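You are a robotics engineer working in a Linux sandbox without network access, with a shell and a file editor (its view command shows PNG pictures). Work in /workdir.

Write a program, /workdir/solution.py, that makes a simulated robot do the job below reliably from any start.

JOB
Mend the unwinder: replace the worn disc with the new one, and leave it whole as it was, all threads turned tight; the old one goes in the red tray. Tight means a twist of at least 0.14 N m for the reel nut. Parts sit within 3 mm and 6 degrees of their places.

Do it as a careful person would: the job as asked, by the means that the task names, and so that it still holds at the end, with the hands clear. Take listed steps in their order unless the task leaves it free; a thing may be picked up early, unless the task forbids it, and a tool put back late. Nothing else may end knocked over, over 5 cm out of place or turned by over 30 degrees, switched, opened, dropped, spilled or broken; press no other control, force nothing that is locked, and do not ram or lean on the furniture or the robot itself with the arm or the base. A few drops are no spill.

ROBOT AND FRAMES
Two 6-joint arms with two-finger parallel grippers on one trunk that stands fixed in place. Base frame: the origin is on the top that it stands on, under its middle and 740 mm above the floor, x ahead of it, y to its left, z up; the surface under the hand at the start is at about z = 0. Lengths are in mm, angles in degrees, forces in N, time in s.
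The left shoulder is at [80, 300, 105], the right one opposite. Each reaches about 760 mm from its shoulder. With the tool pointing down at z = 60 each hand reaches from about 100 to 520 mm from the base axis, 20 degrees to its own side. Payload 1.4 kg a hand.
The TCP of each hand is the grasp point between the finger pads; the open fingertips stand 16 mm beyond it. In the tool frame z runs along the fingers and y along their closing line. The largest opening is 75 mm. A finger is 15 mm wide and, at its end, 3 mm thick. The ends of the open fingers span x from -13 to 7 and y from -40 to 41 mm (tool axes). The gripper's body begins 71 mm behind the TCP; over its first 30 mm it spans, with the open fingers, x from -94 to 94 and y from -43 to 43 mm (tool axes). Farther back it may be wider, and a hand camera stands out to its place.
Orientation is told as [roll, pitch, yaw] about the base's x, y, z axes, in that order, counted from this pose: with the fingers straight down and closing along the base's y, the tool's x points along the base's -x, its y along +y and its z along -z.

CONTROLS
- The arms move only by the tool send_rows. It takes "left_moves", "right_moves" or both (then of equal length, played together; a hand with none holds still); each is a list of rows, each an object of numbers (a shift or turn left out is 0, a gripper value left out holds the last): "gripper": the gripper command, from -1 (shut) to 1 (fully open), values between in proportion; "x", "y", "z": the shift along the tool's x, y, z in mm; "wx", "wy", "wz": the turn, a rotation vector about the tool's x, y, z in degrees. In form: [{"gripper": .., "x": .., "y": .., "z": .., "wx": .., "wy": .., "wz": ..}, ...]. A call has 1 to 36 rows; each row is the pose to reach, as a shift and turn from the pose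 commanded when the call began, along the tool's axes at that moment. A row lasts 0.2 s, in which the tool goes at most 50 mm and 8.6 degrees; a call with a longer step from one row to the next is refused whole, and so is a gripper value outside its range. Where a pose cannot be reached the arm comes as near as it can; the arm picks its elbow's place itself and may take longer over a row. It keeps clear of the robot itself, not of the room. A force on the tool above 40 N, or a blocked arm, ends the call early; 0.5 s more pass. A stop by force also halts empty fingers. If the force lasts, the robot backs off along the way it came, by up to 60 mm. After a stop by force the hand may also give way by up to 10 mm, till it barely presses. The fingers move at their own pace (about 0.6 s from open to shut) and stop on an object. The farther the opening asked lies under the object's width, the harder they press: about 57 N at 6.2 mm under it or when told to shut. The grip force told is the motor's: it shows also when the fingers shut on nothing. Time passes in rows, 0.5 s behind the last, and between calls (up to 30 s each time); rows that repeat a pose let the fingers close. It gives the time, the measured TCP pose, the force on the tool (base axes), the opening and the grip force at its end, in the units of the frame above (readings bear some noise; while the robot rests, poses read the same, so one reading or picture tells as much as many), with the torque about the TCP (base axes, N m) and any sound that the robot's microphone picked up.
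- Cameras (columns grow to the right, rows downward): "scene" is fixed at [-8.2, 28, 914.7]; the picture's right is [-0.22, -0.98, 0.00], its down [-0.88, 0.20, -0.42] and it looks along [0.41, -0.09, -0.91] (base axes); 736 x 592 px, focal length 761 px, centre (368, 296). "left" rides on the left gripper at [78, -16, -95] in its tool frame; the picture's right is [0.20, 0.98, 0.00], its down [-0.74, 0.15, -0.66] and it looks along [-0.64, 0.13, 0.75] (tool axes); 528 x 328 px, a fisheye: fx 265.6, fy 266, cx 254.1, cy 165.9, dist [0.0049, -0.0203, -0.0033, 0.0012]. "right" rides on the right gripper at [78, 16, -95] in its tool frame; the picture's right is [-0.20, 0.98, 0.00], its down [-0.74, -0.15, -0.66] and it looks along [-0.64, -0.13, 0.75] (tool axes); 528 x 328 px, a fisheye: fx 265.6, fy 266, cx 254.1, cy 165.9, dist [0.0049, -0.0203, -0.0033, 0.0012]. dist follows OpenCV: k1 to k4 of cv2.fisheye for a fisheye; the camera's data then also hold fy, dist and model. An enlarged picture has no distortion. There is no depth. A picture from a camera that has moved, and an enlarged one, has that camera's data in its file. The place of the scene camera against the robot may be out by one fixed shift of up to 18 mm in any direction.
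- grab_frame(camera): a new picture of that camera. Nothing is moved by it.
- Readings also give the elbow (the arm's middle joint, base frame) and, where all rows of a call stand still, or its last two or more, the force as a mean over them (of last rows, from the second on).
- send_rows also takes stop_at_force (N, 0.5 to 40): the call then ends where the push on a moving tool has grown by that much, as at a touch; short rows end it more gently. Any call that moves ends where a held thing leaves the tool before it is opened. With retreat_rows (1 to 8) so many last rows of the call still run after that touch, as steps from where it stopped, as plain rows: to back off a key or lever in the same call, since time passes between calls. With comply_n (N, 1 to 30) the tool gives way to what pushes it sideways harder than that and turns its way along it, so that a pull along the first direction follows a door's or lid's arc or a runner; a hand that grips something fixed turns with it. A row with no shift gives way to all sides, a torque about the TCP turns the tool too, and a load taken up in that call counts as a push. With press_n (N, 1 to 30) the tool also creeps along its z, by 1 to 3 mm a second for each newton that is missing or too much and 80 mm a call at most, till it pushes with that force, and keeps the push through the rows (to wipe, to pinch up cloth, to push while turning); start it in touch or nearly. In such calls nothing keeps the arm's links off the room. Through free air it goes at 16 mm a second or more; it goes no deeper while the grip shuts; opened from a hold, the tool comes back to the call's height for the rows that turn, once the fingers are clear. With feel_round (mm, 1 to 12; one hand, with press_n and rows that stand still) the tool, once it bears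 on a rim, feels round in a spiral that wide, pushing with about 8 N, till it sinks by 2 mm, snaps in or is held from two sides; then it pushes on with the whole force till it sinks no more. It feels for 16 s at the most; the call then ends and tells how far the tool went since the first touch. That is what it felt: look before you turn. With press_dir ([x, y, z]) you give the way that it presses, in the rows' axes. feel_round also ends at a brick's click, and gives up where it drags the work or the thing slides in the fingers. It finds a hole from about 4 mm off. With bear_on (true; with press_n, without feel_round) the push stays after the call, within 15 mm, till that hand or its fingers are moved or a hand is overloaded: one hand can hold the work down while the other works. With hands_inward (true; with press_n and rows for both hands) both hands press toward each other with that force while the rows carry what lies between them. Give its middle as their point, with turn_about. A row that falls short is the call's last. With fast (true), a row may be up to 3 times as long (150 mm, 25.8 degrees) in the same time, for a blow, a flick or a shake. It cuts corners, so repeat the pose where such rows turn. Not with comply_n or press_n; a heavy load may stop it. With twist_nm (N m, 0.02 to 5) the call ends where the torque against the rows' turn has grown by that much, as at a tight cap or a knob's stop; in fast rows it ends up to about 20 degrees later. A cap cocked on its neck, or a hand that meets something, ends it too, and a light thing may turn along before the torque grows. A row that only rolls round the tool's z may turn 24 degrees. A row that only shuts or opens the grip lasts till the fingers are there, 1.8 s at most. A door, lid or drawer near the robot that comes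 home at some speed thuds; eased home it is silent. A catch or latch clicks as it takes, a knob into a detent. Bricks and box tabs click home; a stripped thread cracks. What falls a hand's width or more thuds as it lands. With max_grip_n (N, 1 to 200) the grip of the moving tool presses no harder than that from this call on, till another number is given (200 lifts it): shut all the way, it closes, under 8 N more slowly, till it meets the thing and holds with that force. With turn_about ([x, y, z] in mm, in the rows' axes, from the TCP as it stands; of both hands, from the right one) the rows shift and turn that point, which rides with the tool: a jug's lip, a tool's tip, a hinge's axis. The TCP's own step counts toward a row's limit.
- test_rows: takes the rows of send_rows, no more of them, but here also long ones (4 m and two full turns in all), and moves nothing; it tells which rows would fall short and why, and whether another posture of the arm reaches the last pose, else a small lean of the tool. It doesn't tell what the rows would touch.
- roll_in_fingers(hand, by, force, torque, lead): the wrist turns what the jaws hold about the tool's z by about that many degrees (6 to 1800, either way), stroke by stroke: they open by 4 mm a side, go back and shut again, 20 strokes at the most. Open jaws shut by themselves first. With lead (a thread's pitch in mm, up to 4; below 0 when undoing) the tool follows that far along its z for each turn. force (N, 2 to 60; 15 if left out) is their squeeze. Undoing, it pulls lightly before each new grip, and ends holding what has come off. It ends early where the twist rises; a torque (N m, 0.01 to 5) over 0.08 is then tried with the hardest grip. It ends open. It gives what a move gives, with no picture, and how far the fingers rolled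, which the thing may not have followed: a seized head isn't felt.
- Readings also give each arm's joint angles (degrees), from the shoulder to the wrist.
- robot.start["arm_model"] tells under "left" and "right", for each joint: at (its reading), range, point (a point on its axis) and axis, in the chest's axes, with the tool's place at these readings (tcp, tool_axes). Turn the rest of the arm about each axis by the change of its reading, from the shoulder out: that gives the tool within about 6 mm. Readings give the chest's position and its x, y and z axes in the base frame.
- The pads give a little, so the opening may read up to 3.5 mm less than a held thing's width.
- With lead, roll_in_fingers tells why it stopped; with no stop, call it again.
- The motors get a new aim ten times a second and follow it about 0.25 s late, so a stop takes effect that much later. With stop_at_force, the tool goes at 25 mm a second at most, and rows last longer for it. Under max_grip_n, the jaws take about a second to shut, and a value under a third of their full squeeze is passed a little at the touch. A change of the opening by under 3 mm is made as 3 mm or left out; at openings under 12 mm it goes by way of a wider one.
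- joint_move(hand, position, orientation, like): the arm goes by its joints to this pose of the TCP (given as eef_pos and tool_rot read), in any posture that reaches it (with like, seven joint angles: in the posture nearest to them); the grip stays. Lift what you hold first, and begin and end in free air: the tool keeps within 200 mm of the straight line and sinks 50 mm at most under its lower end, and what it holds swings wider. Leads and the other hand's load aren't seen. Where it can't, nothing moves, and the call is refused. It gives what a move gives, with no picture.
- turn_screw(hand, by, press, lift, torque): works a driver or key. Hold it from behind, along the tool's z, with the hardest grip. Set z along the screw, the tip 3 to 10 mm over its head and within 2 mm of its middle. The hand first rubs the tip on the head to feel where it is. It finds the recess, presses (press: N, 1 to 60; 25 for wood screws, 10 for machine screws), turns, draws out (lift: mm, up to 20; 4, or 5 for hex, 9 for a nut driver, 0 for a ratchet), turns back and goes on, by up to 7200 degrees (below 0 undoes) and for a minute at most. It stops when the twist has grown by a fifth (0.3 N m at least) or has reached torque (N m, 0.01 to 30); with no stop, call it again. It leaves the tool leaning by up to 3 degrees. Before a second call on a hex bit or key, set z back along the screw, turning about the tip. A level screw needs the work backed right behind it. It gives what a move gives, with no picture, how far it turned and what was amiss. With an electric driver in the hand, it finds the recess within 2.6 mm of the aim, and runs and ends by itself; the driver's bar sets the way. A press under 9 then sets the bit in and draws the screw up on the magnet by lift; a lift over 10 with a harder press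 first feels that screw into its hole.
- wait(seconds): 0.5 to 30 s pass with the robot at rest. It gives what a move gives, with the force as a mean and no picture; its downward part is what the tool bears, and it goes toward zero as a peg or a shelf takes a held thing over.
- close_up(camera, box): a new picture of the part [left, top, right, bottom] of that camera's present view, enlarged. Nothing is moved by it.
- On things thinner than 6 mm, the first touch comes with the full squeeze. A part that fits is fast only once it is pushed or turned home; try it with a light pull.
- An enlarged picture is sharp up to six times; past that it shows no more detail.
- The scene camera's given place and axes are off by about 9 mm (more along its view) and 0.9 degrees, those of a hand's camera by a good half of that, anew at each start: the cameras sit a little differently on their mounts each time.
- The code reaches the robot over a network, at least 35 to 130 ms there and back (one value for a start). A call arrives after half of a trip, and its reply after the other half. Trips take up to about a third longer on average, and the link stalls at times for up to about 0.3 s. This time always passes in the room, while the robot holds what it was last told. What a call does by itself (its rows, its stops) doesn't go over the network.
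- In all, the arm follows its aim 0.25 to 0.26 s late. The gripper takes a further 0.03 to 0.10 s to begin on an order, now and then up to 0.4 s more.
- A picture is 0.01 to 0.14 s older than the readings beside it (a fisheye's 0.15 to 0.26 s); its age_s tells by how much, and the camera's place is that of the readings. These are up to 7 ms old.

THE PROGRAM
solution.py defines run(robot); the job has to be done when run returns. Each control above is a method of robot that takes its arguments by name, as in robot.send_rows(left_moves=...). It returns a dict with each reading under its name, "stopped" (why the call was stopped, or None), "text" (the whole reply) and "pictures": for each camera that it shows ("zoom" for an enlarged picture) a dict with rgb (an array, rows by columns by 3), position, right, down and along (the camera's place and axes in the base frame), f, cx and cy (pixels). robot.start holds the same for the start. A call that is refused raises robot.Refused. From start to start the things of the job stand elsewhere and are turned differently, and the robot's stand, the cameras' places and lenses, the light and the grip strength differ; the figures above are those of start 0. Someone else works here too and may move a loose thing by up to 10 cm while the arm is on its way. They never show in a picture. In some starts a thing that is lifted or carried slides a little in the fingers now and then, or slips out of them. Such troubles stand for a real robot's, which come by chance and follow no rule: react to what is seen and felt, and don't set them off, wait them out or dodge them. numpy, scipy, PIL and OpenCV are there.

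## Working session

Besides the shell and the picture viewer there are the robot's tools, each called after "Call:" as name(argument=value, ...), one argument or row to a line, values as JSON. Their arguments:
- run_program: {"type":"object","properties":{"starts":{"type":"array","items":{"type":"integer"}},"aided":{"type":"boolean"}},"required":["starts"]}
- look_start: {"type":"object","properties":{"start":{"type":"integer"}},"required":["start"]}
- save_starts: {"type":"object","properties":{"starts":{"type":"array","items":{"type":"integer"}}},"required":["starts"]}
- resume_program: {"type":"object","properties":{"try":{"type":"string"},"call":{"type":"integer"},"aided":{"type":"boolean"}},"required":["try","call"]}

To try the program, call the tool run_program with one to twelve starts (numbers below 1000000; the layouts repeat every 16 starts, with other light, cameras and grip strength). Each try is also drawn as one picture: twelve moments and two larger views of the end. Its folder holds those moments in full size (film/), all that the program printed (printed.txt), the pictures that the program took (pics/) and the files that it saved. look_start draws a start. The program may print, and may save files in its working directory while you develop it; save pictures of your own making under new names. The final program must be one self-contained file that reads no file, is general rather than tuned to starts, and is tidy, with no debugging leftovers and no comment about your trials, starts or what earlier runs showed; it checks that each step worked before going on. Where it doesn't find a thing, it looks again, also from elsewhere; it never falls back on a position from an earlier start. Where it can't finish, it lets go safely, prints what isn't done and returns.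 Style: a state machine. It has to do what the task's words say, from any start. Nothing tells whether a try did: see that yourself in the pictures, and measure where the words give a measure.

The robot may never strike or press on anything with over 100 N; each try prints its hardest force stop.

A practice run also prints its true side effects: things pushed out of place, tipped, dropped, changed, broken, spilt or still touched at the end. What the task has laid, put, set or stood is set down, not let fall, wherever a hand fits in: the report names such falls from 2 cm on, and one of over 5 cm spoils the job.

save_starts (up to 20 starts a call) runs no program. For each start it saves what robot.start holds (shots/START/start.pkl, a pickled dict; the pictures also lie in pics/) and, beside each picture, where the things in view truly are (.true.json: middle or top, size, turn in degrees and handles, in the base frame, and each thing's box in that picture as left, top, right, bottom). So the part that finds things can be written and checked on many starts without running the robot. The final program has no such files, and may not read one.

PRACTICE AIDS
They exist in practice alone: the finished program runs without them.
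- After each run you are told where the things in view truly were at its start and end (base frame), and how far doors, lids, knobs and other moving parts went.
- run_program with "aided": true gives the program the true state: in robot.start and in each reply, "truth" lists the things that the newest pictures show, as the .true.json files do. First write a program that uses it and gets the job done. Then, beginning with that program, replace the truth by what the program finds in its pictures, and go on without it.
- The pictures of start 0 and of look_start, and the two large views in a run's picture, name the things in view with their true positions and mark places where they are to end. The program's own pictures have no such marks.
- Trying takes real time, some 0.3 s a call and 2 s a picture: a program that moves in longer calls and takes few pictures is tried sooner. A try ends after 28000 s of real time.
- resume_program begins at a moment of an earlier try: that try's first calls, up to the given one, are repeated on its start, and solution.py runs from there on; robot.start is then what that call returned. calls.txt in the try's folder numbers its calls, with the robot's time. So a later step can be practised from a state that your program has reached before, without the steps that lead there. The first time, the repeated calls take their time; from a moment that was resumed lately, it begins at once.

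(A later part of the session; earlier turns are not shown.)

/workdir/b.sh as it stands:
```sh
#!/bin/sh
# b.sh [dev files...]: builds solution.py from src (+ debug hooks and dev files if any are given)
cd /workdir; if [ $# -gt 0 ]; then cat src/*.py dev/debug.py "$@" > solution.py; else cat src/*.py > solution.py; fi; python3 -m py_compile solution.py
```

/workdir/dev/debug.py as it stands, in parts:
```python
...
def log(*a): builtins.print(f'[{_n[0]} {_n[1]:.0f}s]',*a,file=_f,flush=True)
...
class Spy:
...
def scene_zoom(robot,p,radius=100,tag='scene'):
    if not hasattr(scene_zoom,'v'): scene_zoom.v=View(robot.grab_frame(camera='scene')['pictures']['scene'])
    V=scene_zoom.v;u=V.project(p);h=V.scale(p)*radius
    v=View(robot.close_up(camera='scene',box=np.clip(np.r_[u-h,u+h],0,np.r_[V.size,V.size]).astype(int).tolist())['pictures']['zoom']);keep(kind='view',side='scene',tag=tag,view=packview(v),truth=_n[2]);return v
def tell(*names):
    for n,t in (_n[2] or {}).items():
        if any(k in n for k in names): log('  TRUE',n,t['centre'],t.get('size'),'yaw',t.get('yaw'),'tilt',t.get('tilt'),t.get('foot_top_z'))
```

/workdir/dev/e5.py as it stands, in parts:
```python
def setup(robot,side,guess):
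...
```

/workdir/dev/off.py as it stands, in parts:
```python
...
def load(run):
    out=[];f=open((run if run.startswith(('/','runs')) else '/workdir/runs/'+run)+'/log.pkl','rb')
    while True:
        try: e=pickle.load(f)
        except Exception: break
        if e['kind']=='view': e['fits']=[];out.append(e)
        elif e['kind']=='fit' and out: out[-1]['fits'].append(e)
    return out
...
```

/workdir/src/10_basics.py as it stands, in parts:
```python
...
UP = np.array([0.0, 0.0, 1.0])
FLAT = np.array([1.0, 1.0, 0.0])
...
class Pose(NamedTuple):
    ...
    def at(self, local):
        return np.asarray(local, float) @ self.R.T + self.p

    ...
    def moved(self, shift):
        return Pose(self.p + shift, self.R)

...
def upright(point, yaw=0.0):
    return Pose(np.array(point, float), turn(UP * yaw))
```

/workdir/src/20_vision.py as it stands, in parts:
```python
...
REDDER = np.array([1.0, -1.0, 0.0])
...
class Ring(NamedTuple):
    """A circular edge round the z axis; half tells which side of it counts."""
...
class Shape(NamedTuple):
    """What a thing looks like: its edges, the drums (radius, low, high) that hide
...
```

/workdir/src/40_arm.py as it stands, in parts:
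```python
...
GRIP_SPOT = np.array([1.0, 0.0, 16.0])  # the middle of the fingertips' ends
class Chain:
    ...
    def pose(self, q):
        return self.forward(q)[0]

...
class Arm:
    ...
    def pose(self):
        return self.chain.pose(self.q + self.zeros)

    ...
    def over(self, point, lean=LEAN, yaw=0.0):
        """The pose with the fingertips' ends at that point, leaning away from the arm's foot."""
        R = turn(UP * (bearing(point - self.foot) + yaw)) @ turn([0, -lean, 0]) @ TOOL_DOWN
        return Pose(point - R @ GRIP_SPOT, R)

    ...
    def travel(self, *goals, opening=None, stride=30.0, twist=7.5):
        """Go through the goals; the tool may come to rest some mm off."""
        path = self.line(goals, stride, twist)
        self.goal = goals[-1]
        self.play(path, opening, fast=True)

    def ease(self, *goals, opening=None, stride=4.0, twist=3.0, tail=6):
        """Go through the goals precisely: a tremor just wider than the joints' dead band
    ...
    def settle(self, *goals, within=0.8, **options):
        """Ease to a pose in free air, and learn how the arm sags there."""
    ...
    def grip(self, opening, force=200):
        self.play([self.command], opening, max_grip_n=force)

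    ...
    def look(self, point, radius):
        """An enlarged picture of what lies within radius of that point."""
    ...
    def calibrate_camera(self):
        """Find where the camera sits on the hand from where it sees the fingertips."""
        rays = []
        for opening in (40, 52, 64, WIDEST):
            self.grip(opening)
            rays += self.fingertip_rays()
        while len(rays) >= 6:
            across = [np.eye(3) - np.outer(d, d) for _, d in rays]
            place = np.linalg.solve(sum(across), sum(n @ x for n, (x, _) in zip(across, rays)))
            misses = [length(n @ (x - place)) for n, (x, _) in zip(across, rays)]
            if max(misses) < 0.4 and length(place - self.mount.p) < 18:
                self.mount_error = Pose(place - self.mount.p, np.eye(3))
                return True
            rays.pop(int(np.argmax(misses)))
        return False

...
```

```bash
cd /workdir; python3 dev/off.py runs/007_start3 '6|12|25|29|31|33|87|89' 4 440
```

```text
(no output)
```

View /workdir/pics/a.png

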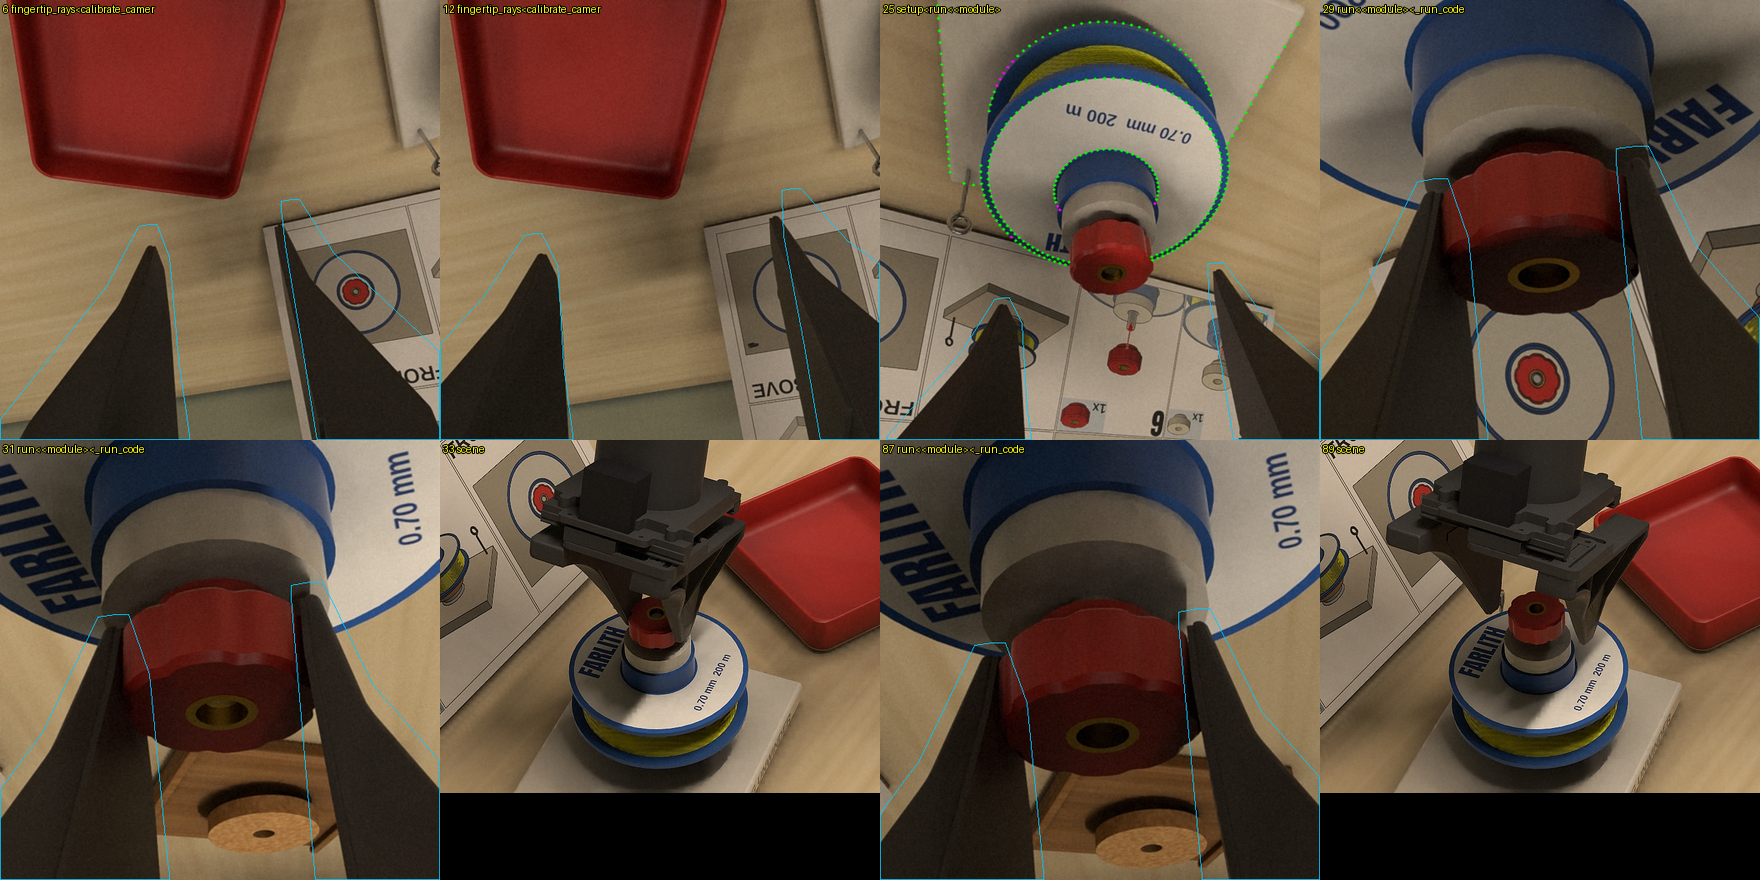

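```bash
cd /workdir; sed -i 's/length(place - self.mount.p) < 18/length(place - self.mount.p) < 30/' src/40_arm.py
cat >> dev/debug.py <<'EOF'
import io,base64
class _P(pickle.Pickler):
    def persistent_id(s,o):
        if isinstance(o,Spy): return 'ROBOT'
        if isinstance(o,type) and o.__module__==Pose.__module__: return o.__name__
        if type(o).__name__=='Part':
            for k,v in globals().items():
                if v is o and k.isupper(): return k
    def reducer_override(s,o):
        if isinstance(o,View): return object.__new__,(View,),{k:v for k,v in o.__dict__.items() if k not in('smooth','rgb','fingers')}
        return NotImplemented
def checkpoint(obj):
    with open(f'state_{_n[0]}.pkl','wb') as f: _P(f).dump(obj)
def restore(robot):
    class U(pickle.Unpickler):
        def persistent_load(s,k): return robot if k=='ROBOT' else globals()[k]
    _n[0]=STATE_CALL;return U(io.BytesIO(base64.b64decode(STATE))).load()
EOF
cat > st.sh <<'EOF'
#!/bin/sh
# st.sh run call: embeds that checkpoint in dev/state.py
cd /workdir; echo "STATE_CALL=$2;STATE='$(base64 -w0 runs/$1/state_$2.pkl)'" > dev/state.py
EOF
chmod +x st.sh
sed -n '1,/return A,locate/p' dev/e5.py > dev/setup.py
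cat > dev/e6.py <<'EOF'
RING=Shape([Ring(5.65,18,-REDDER)],[],18)
def run(robot):
    robot=Spy(robot);T={t['name']:t for t in robot.start['truth'] if 'centre' in t}['unwinder base']
    A,st=setup(robot,'right',upright(np.array(T['centre'])*FLAT,T['yaw']))
    z=107.5;lean=10
    for k in range(28):
        A.travel(A.over(st.at(UP*(z+2)),lean,0),A.over(st.at(UP*(z+2)),lean,-100),opening=56,twist=20)
        A.settle(A.over(st.at(UP*z),lean,-100),within=1.5)
        A.grip(0)
        A.travel(A.over(st.at(UP*z),lean,0),A.over(st.at(UP*(z+.7)),lean,100));z+=.69
        z0=A.pose.p[2]
        if k>5:
            A.ease(A.goal.moved(UP*6),tail=3);log('PULL',k,z,A.pose.p[2]-z0,A.F if 0 else A.force)
            A.look(st.at(UP*(z+5)),35);tell('nut','base')
            if A.pose.p[2]-z0>4: break
        A.grip(56)
    A.travel(A.goal.moved(UP*12));A.ease(A.over(st.at(UP*(z+20)),lean,0),twist=10)
    A.look(st.at(UP*(z+15)),40);tell('nut','base');checkpoint((A,st))
EOF
./b.sh dev/setup.py dev/e6.py
```

```text
(no output)
```

Call:
run_program(
  starts=[3],
  aided=true,
)

```text
start 3: the program ran to its end; ended at 245 s after 101 calls; force stops 0; side effects: rs nut is still touched; picture: runs/008_start3/film.png
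truly, at the start (base frame, mm): unwinder base middle [297.0, -123.0, 59.0], turned -79.0 degrees; new disc middle [303.0, 182.0, 21.0], turned 66.0 degrees; string reel middle [297.0, -123.0, 70.0], turned -79.0 degrees; centring bush middle [297.0, -123.0, 93.0], turned -79.0 degrees; reel nut middle [297.0, -123.0, 112.0], turned -79.0 degrees; red tray top [290.0, -332.0, 4.0], turned 66.0 degrees; red tray middle [290.0, -332.0, 15.0], turned -114.0 degrees; spares board middle [303.0, 182.0, 8.0], turned -114.0 degrees; towel middle [305.0, 479.0, 22.0], its own corners [[214.0, 462.0, 4.0], [268.0, 528.0, 4.0], [254.0, 563.0, 13.0], [434.0, 388.0, 10.0]], 25% lying open; unwinder leaflet middle [520.0, -76.0, 133.0], turned -89.0 degrees; red t-shirt middle [317.0, -644.0, 32.0], its own corners (two of the hem, then the upper outer ends) [[396.0, -640.0, 1.0], [324.0, -648.0, 1.0], [268.0, -546.0, 1.0], [372.0, -721.0, 1.0]], the middle of its top edge [233.0, -622.0, 5.0], 21% lying open
truly, at the end (base frame, mm): unwinder base middle [297.0, -123.0, 59.0], turned -79.0 degrees; new disc middle [303.0, 182.0, 21.0], turned 66.0 degrees; string reel middle [297.0, -123.0, 70.0], turned -79.0 degrees; centring bush middle [297.0, -123.0, 93.0], turned -79.0 degrees; reel nut middle [296.0, -123.0, 141.0], turned 54.0 degrees; red tray top [290.0, -332.0, 4.0], turned 66.0 degrees; spares board middle [303.0, 182.0, 8.0], turned -114.0 degrees; towel middle [305.0, 479.0, 22.0], its own corners [[214.0, 462.0, 4.0], [268.0, 528.0, 4.0], [254.0, 563.0, 13.0], [434.0, 388.0, 10.0]], 25% lying open; unwinder leaflet middle [520.0, -76.0, 133.0], turned -89.0 degrees; red tray middle [290.0, -332.0, 15.0], turned -114.0 degrees
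```

```bash
cd /workdir; d=$(ls -d runs/* | tail -1); ls $d; grep -E 'PULL|TRUE reel|TEXT' $d/log.txt | cut -c1-120 | tail -14; tail -12 $d/log.txt | cut -c1-200;  python3 dev/off.py $d | tail -c 150
```

```text
calls.txt
film
film.png
log.pkl
log.txt
pics
printed.txt
solution.py
state_101.pkl
[60 142s] PULL 6 112.32999999999998 0.25391967030731166 [-1.5 -1.6 -3.9]
[61 142s]   TRUE reel nut [297.0, -123.0, 116.0] [32.0, 32.0, 18.0] yaw -125.0 tilt 0 [107.0, 125.0]
[68 163s] PULL 7 113.01999999999998 0.8024136760120371 [-2.2 -1.6 -4.5]
[69 163s]   TRUE reel nut [297.0, -123.0, 117.0] [32.0, 32.0, 18.0] yaw 71.0 tilt 0 [108.0, 127.0]
[75 182s] PULL 8 113.70999999999998 0.2832853848829586 [-2.4 -1.8 -6. ]
[76 182s]   TRUE reel nut [297.0, -123.0, 118.0] [32.0, 32.0, 18.0] yaw -89.0 tilt 0 [109.0, 127.0]
[82 199s] PULL 9 114.39999999999998 0.2274840959056803 [-1.8  0.8 -3.3]
[83 199s]   TRUE reel nut [297.0, -123.0, 118.0] [32.0, 32.0, 18.0] yaw 114.0 tilt 0 [109.0, 127.0]
[90 220s] PULL 10 115.08999999999997 2.672289123624637 [ 1.6 -0.1 -1.1]
[91 220s]   TRUE reel nut [296.0, -124.0, 121.0] [32.0, 32.0, 18.0] yaw -47.0 tilt 0 [112.0, 131.0]
[97 238s] PULL 11 115.77999999999997 7.5414813524919 [ 0.1 -0.8 -0.5]
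[98 238s]   TRUE reel nut [297.0, -124.0, 127.0] [32.0, 32.0, 18.0] yaw 154.0 tilt 0 [118.0, 136.0]
[101 245s]   TRUE reel nut [296.0, -123.0, 141.0] [32.0, 32.0, 18.0] yaw 54.0 tilt 0 [132.0, 150.0]
[93 224s]   r travel<run<<module> p [ 285.3 -117.6  135.7] miss [-0.5  4.8  2.5] [ 0.9 -0.1  5.2] dq [ 0.3  0.2 -0.3 -1.  -0.7 -5.1] F [ 0.1  0.4 -0.6] Mz 0.05 w 55.7 0.1
[94 228s]   r ease<settle<run p [ 284.9 -122.1  130.6] miss [-0.8  0.3 -0.7] [-0.1  0.1 -0.1] dq [ 0.   0.1  0.4 -0.1  0.  -0. ] F [-0.4 -0.2  0.5] Mz 0.0 w 55.7 0.1
[95 229s]   r grip<run<<module> p [ 284.1 -123.1  130.4] miss [-1.6 -0.7 -0.8] [-0.2  0.3 -0.1] dq [-0.1  0.1  0.4  0.1 -0.  -0.1] F [-1.  -1.5 -0.2] Mz -0.02 w 29.4 57.5
[96 236s]   r travel<run<<module> p [ 287.4 -125.   130.8] miss [-0.5  0.2 -1.1] [ 0.2  0.3 -2.4] dq [-0.2  0.1  0.6 -0.7 -0.4  2.1] F [ 0.  -1.5  0. ] Mz -0.01 w 29.4 57.7
[97 238s]   r ease<run<<module> p [ 288.  -125.2  138.4] miss [ 0.1 -0.1  0.4] [ 0.2 -0.1 -0.3] dq [-0.1 -0.   0.4 -0.2 -0.1  0.1] F [ 0.1 -0.8 -0.5] Mz -0.01 w 29.4 57.5
[97 238s] PULL 11 115.77999999999997 7.5414813524919 [ 0.1 -0.8 -0.5]
[98 238s]   TRUE unwinder base [297.0, -123.0, 59.0] [150.0, 130.0, 118.0] yaw -79.0 tilt 0 [0.0, 119.0]
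[98 238s]   TRUE reel nut [297.0, -124.0, 127.0] [32.0, 32.0, 18.0] yaw 154.0 tilt 0 [118.0, 136.0]
[99 239s]   r travel<run<<module> p [ 287.8 -125.5  146.9] miss [-0.1 -0.3 -3.1] [ 0.2 -0.1 -0.3] dq [-0.1 -0.1  1.3 -1.  -0.1  0. ] F [-1.6 -1.5 -1.4] Mz 0.01 w 29.4 58.4
[100 245s]   r ease<run<<module> p [ 285.2 -125.5  152.4] miss [ 0.1 -0.4  0.4] [0.  0.  0.1] dq [-0.1  0.1  0.2  0.  -0.1 -0.3] F [-1.  -0.1  0.8] Mz 0.03 w 29.4 57.4
[101 245s]   TRUE unwinder base [297.0, -123.0, 59.0] [150.0, 130.0, 118.0] yaw -79.0 tilt 0 [0.0, 119.0]
[101 245s]   TRUE reel nut [296.0, -123.0, 141.0] [32.0, 32.0, 18.0] yaw 54.0 tilt 0 [132.0, 150.0]
 76 r run<<module><_run_code | 83 r run<<module><_run_code | 91 r run<<module><_run_code | 98 r run<<module><_run_code | 101 r run<<module><_run_code
```

```bash
cd /workdir; cat > dev/e7.py <<'EOF'
def run(robot):
    robot=Spy(robot);A,st=restore(robot)
    def park(xy,h,high,name,w):
        p=np.array([*xy,0.]);A.travel(A.over(p+UP*high));A.travel(A.over(p+UP*(h+20)))
        A.settle(A.over(p+UP*(h+10)));A.look(A.pose.at(GRIP_SPOT),w);A.ease(A.over(p+UP*(h-4)),stride=2.5,tail=4);A.grip(75);A.ease(A.over(p+UP*(h+30)),stride=8,tail=3)
        A.look(p+UP*h,w);tell(name)
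        A.ease(A.over(p+UP*(h+45),5,40),stride=8,tail=3,twist=10);A.look(p+UP*h,w)
        A.travel(A.over(p+UP*140));A.travel(A.over(st.at(UP*140)))
    def survey(z):
        for lean,yaw,h in ((8,50,132),(30,-40,140),(20,0,z+30)):
            A.ease(A.over(st.at(UP*h),lean,yaw),stride=8,twist=15,tail=4);A.look(st.at(UP*70),85);A.look(st.at(UP*(z+118)/2),(118-z)/2+22)
    def take(z,top,name,w):
        survey(z);A.settle(A.over(st.at(UP*z)));A.grip(0);A.look(A.pose.at(GRIP_SPOT),w);tell(name);checkpoint((A,st))
        A.ease(A.over(st.at(UP*top)),stride=5);A.look(A.pose.at(GRIP_SPOT),w);A.look(st.at(UP*70),85);tell(name,'base');checkpoint((A,st))
    park((110,-70),4,140,'nut',35)
    take(95.5,140,'bush',35);park((160,-10),12.5,140,'bush',35)
    take(82.5,162,'string',65);park((285,30),34.5,162,'string',65)
    survey(60);tell('carr','hub','plat','sleeve');log([n for n in _n[2]]);scene_zoom(robot,st.at(UP*60));checkpoint((A,st))
EOF
./st.sh 008_start3 101; ./b.sh dev/state.py dev/e7.py; tail -1 runs/008_start3/calls.txt
```

```text
101 244.9 s close_up
```

Call:
resume_program(
  try="008_start3",
  call=101,
  aided=true,
)

```text
start 3: the program ran to its end; ended at 409 s after 87 calls; force stops 0; side effects: none; picture: runs/009_start3/film.png
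truly, at the start (base frame, mm): unwinder base middle [297.0, -123.0, 59.0], turned -79.0 degrees; new disc middle [303.0, 182.0, 21.0], turned 66.0 degrees; string reel middle [297.0, -123.0, 70.0], turned -79.0 degrees; centring bush middle [297.0, -123.0, 93.0], turned -79.0 degrees; reel nut middle [297.0, -123.0, 112.0], turned -79.0 degrees; red tray top [290.0, -332.0, 4.0], turned 66.0 degrees; red tray middle [290.0, -332.0, 15.0], turned -114.0 degrees; spares board middle [303.0, 182.0, 8.0], turned -114.0 degrees; towel middle [305.0, 479.0, 22.0], its own corners [[214.0, 462.0, 4.0], [268.0, 528.0, 4.0], [254.0, 563.0, 13.0], [434.0, 388.0, 10.0]], 25% lying open; unwinder leaflet middle [520.0, -76.0, 133.0], turned -89.0 degrees; red t-shirt middle [317.0, -644.0, 32.0], its own corners (two of the hem, then the upper outer ends) [[396.0, -640.0, 1.0], [324.0, -648.0, 1.0], [268.0, -546.0, 1.0], [372.0, -721.0, 1.0]], the middle of its top edge [233.0, -622.0, 5.0], 21% lying open
truly, at the end (base frame, mm): unwinder base middle [297.0, -123.0, 59.0], turned -79.0 degrees; new disc middle [303.0, 182.0, 21.0], turned 66.0 degrees; reel hub middle [297.0, -124.0, 55.0], turned -79.0 degrees; string reel middle [294.0, 29.0, 22.0], turned -61.0 degrees; centring bush middle [171.0, -11.0, 10.0], turned -46.0 degrees; reel nut middle [119.0, -70.0, 9.0], turned 96.0 degrees; worn disc middle [297.0, -124.0, 35.0], turned -79.0 degrees; red tray top [290.0, -332.0, 4.0], turned 66.0 degrees; spares board middle [303.0, 182.0, 8.0], turned -114.0 degrees; unwinder leaflet middle [520.0, -76.0, 133.0], turned -89.0 degrees; towel middle [305.0, 479.0, 22.0], its own corners [[214.0, 462.0, 4.0], [268.0, 528.0, 4.0], [254.0, 563.0, 13.0], [434.0, 388.0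, 10.0]], 25% lying open; red tray middle [290.0, -332.0, 15.0], turned -114.0 degrees
```

```bash
cd /workdir; d=$(ls -d runs/* | tail -1); ls $d | grep state; grep -E 'TRUE|TEXT|take|ease<park|\[.unw' $d/log.txt | grep -v survey | cut -c1-175;  python3 dev/off.py $d | sed 's/<[^|]*//g'
```

```text
state_128.pkl
state_131.pkl
state_159.pkl
state_162.pkl
state_188.pkl
[107 260s]   r ease<park<run p [108.9 -73.2  22.4] miss [-0.1  1.2  7. ] [ 0.3  0.2 -0.1] dq [-0.2 -0.9 -0.6  1.6 -0.3 -0.1] F [-1.6 -1.2  4.8] Mz -0.04 w 29.1 56.2
[109 264s]   r ease<park<run p [110.  -72.1  50.6] miss [0.9 2.3 1.2] [ 0.5 -0.1  0. ] dq [-0.2 -0.1  0.3 -0.3 -0.1 -0.2] F [0.6 0.1 0.9] Mz 0.02 w 74.9 0.1
[110 264s]   TRUE reel nut [119.0, -70.0, 9.0] [32.0, 32.0, 18.0] yaw 96.0 tilt 0 [0.0, 18.0]
[111 268s]   r ease<park<run p [110.3 -69.7  66.1] miss [0.2 0.7 1. ] [ 0.1  0.  -0. ] dq [-0.2 -0.1  0.2  0.2 -0.  -0.1] F [-0.3 -0.6 -0.8] Mz -0.01 w 74.9 0.0
[124 288s]   r ease<settle<take p [ 284.  -125.6  113.2] miss [1.  1.2 2.1] [ 0.  -0.2 -0.1] dq [ 0.  -0.  -0.1  0.3  0.2  0.1] F [-0.5  0.1  0.4] Mz 0.0 w 74.9 0.1
[125 291s]   r ease<settle<take p [ 283.7 -126.4  110.3] miss [ 0.7  0.4 -0.8] [-0.1 -0.1  0.2] dq [-0.   0.1  0.2 -0.   0.1 -0.2] F [-1.6 -0.8 -1.8] Mz -0.05 w 74.9 0.0
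[126 295s]   r ease<settle<take p [ 282.6 -126.7  111. ] miss [-0.4  0.1 -0.1] [0.1 0.1 0.2] dq [-0.   0.   0.2  0.1 -0.  -0.2] F [-0.8 -0.6 -1.1] Mz 0.01 w 74.9 0.0
[127 297s]   r grip<take<run p [ 282.8 -126.9  111. ] miss [-0.2 -0.1 -0.1] [ 0.1 -0.   0.2] dq [-0.1 -0.1  0.3 -0.1 -0.  -0.3] F [-1.1 -1.7 -0.1] Mz 0.02 w 36.2 58.1
[128 297s]   TRUE centring bush [297.0, -123.0, 93.0] [38.0, 36.0, 19.0] yaw -79.0 tilt 0 [83.0, 102.0]
[129 302s]   r ease<take<run p [ 283. -127.  155.] miss [ 0.1 -0.2 -0.6] [ 0.1 -0.  -0.2] dq [-0.1 -0.1  0.4 -0.2  0.  -0. ] F [-0.9 -0.6 -1.4] Mz -0.03 w 36.2 58.0
[131 302s]   TRUE unwinder base [297.0, -123.0, 59.0] [150.0, 130.0, 118.0] yaw -79.0 tilt 0 [0.0, 119.0]
[131 302s]   TRUE centring bush [297.0, -123.0, 136.0] [38.0, 36.0, 19.0] yaw -79.0 tilt 0 [127.0, 146.0]
[138 321s]   r ease<park<run p [158.2 -14.2  29.9] miss [-0.3  0.   6.1] [ 0.3 -0.   0. ] dq [ 0.1 -0.7 -0.3  1.1  0.   0. ] F [-1.2  0.1  3.6] Mz 0.02 w 36.2 58.5
[140 325s]   r ease<park<run p [159.7 -12.9  58.4] miss [1.2 1.4 0.5] [ 0.5  0.  -0.1] dq [-0.1 -0.   0.4 -0.4 -0.1 -0. ] F [ 0.6  0.7 -0.6] Mz 0.04 w 74.9 0.0
[141 325s]   TRUE centring bush [171.0, -11.0, 10.0] [38.0, 36.0, 19.0] yaw -46.0 tilt 0 [0.0, 19.0]
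[142 328s]   r ease<park<run p [161.   -9.4  73.7] miss [0.9 0.9 0.2] [ 0.6 -0.1 -0.1] dq [-0.1 -0.2  0.6 -0.6  0.  -0.1] F [0.4 0.8 0.7] Mz -0.02 w 74.9 0.1
[155 348s]   r ease<settle<take p [ 284.4 -126.3  100.3] miss [1.4 0.5 2.2] [ 0.3 -0.4  0.2] dq [-0.  -0.1  0.1 -0.  -0.  -0.3] F [0.3 0.6 0.6] Mz 0.0 w 74.9 0.0
[156 352s]   r ease<settle<take p [ 283.2 -127.6   97.9] miss [ 0.2 -0.8 -0.2] [ 0.  -0.1 -0.1] dq [-0.1 -0.2  0.4 -0.1 -0.  -0.3] F [-0.3 -0.3  0.7] Mz 0.03 w 74.9 0.0
[157 356s]   r ease<settle<take p [ 283.1 -126.9   97.1] miss [ 0.1 -0.2 -1. ] [-0.1  0.3 -0. ] dq [-0.2  0.2  0.2  0.  -0.1 -0.3] F [0.4 0.2 0.5] Mz -0.02 w 74.9 0.0
[158 357s]   r grip<take<run p [ 283.  -126.7   97.2] miss [ 0.   0.  -0.9] [-0.1  0.3 -0. ] dq [-0.1  0.2  0.2  0.  -0.1 -0.2] F [ 0.7  0.6 -0.5] Mz -0.01 w 41.0 58.4
[159 357s]   TRUE string reel [297.0, -123.0, 70.0] [104.0, 104.0, 44.0] yaw -79.0 tilt 0 [48.0, 92.0]
[160 363s]   r ease<take<run p [ 281.8 -127.7  176.2] miss [-1.2 -1.  -1.4] [-0.3  0.5 -0. ] dq [-0.2  0.2  0.3  0.3 -0.1 -0.3] F [ 0.2  0.5 -0.3] Mz 0.04 w 41.0 58.3
[162 363s]   TRUE unwinder base [297.0, -123.0, 59.0] [150.0, 130.0, 118.0] yaw -79.0 tilt 0 [0.0, 119.0]
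[162 363s]   TRUE string reel [295.0, -124.0, 149.0] [104.0, 104.0, 44.0] yaw -79.0 tilt 0 [127.0, 171.0]
[170 386s]   r ease<park<run p [282.2  25.5  51.4] miss [-0.2 -0.7  5.6] [ 0.1 -0.1 -0.1] dq [-0.2 -0.1  0.1  1.1 -0.1 -0.1] F [0.3 0.7 1.9] Mz -0.01 w 41.0 58.3
[172 390s]   r ease<park<run p [285.4  29.6  83.8] miss [2.9 3.4 3.9] [ 0.9 -0.7  0. ] dq [-0.2  0.3  0.1 -0.3 -0.1 -0.3] F [-0.5 -0.7 -0.4] Mz -0.03 w 74.9 0.0
[173 390s]   TRUE string reel [294.0, 29.0, 22.0] [104.0, 104.0, 44.0] yaw -61.0 tilt 0 [0.0, 44.0]
[174 393s]   r ease<park<run p [286.7  30.5  96.8] miss [1.7 0.9 1.3] [ 0.5 -0.5 -0.2] dq [-0.2  0.1  0.8 -0.4  0.1 -0. ] F [1.6 1.6 0.5] Mz -0.06 w 74.9 0.1
[186 409s]   TRUE reel hub [297.0, -124.0, 55.0] [56.0, 53.0, 31.0] yaw -79.0 tilt 0 [39.0, 70.0]
[186 409s] ['unwinder base', 'new disc', 'reel hub', 'string reel', 'centring bush', 'reel nut', 'worn disc', 'spares board', 'unwinder leaflet', 'towel', 'red tray']
106 r park| 110 r park| 112 r park| 116 r survey| 117 r survey| 119 r survey| 120 r survey| 122 r survey| 123 r survey| 128 r take| 130 r take| 131 r take| 137 r park| 141 r park| 143 r park| 147 r survey| 148 r survey| 150 r survey| 151 r survey| 153 r survey| 154 r survey| 159 r take| 161 r take| 162 r take| 169 r park| 173 r park| 175 r park| 179 r survey| 180 r survey| 182 r survey| 183 r survey| 185 r survey| 186 r survey| 188 s scene
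```

```bash
cd /workdir; python3 dev/off.py runs/009_start3 '106|110|117|123|130|131|141|154|162|173|180|186' 4 420
```

```text
(no output)
```

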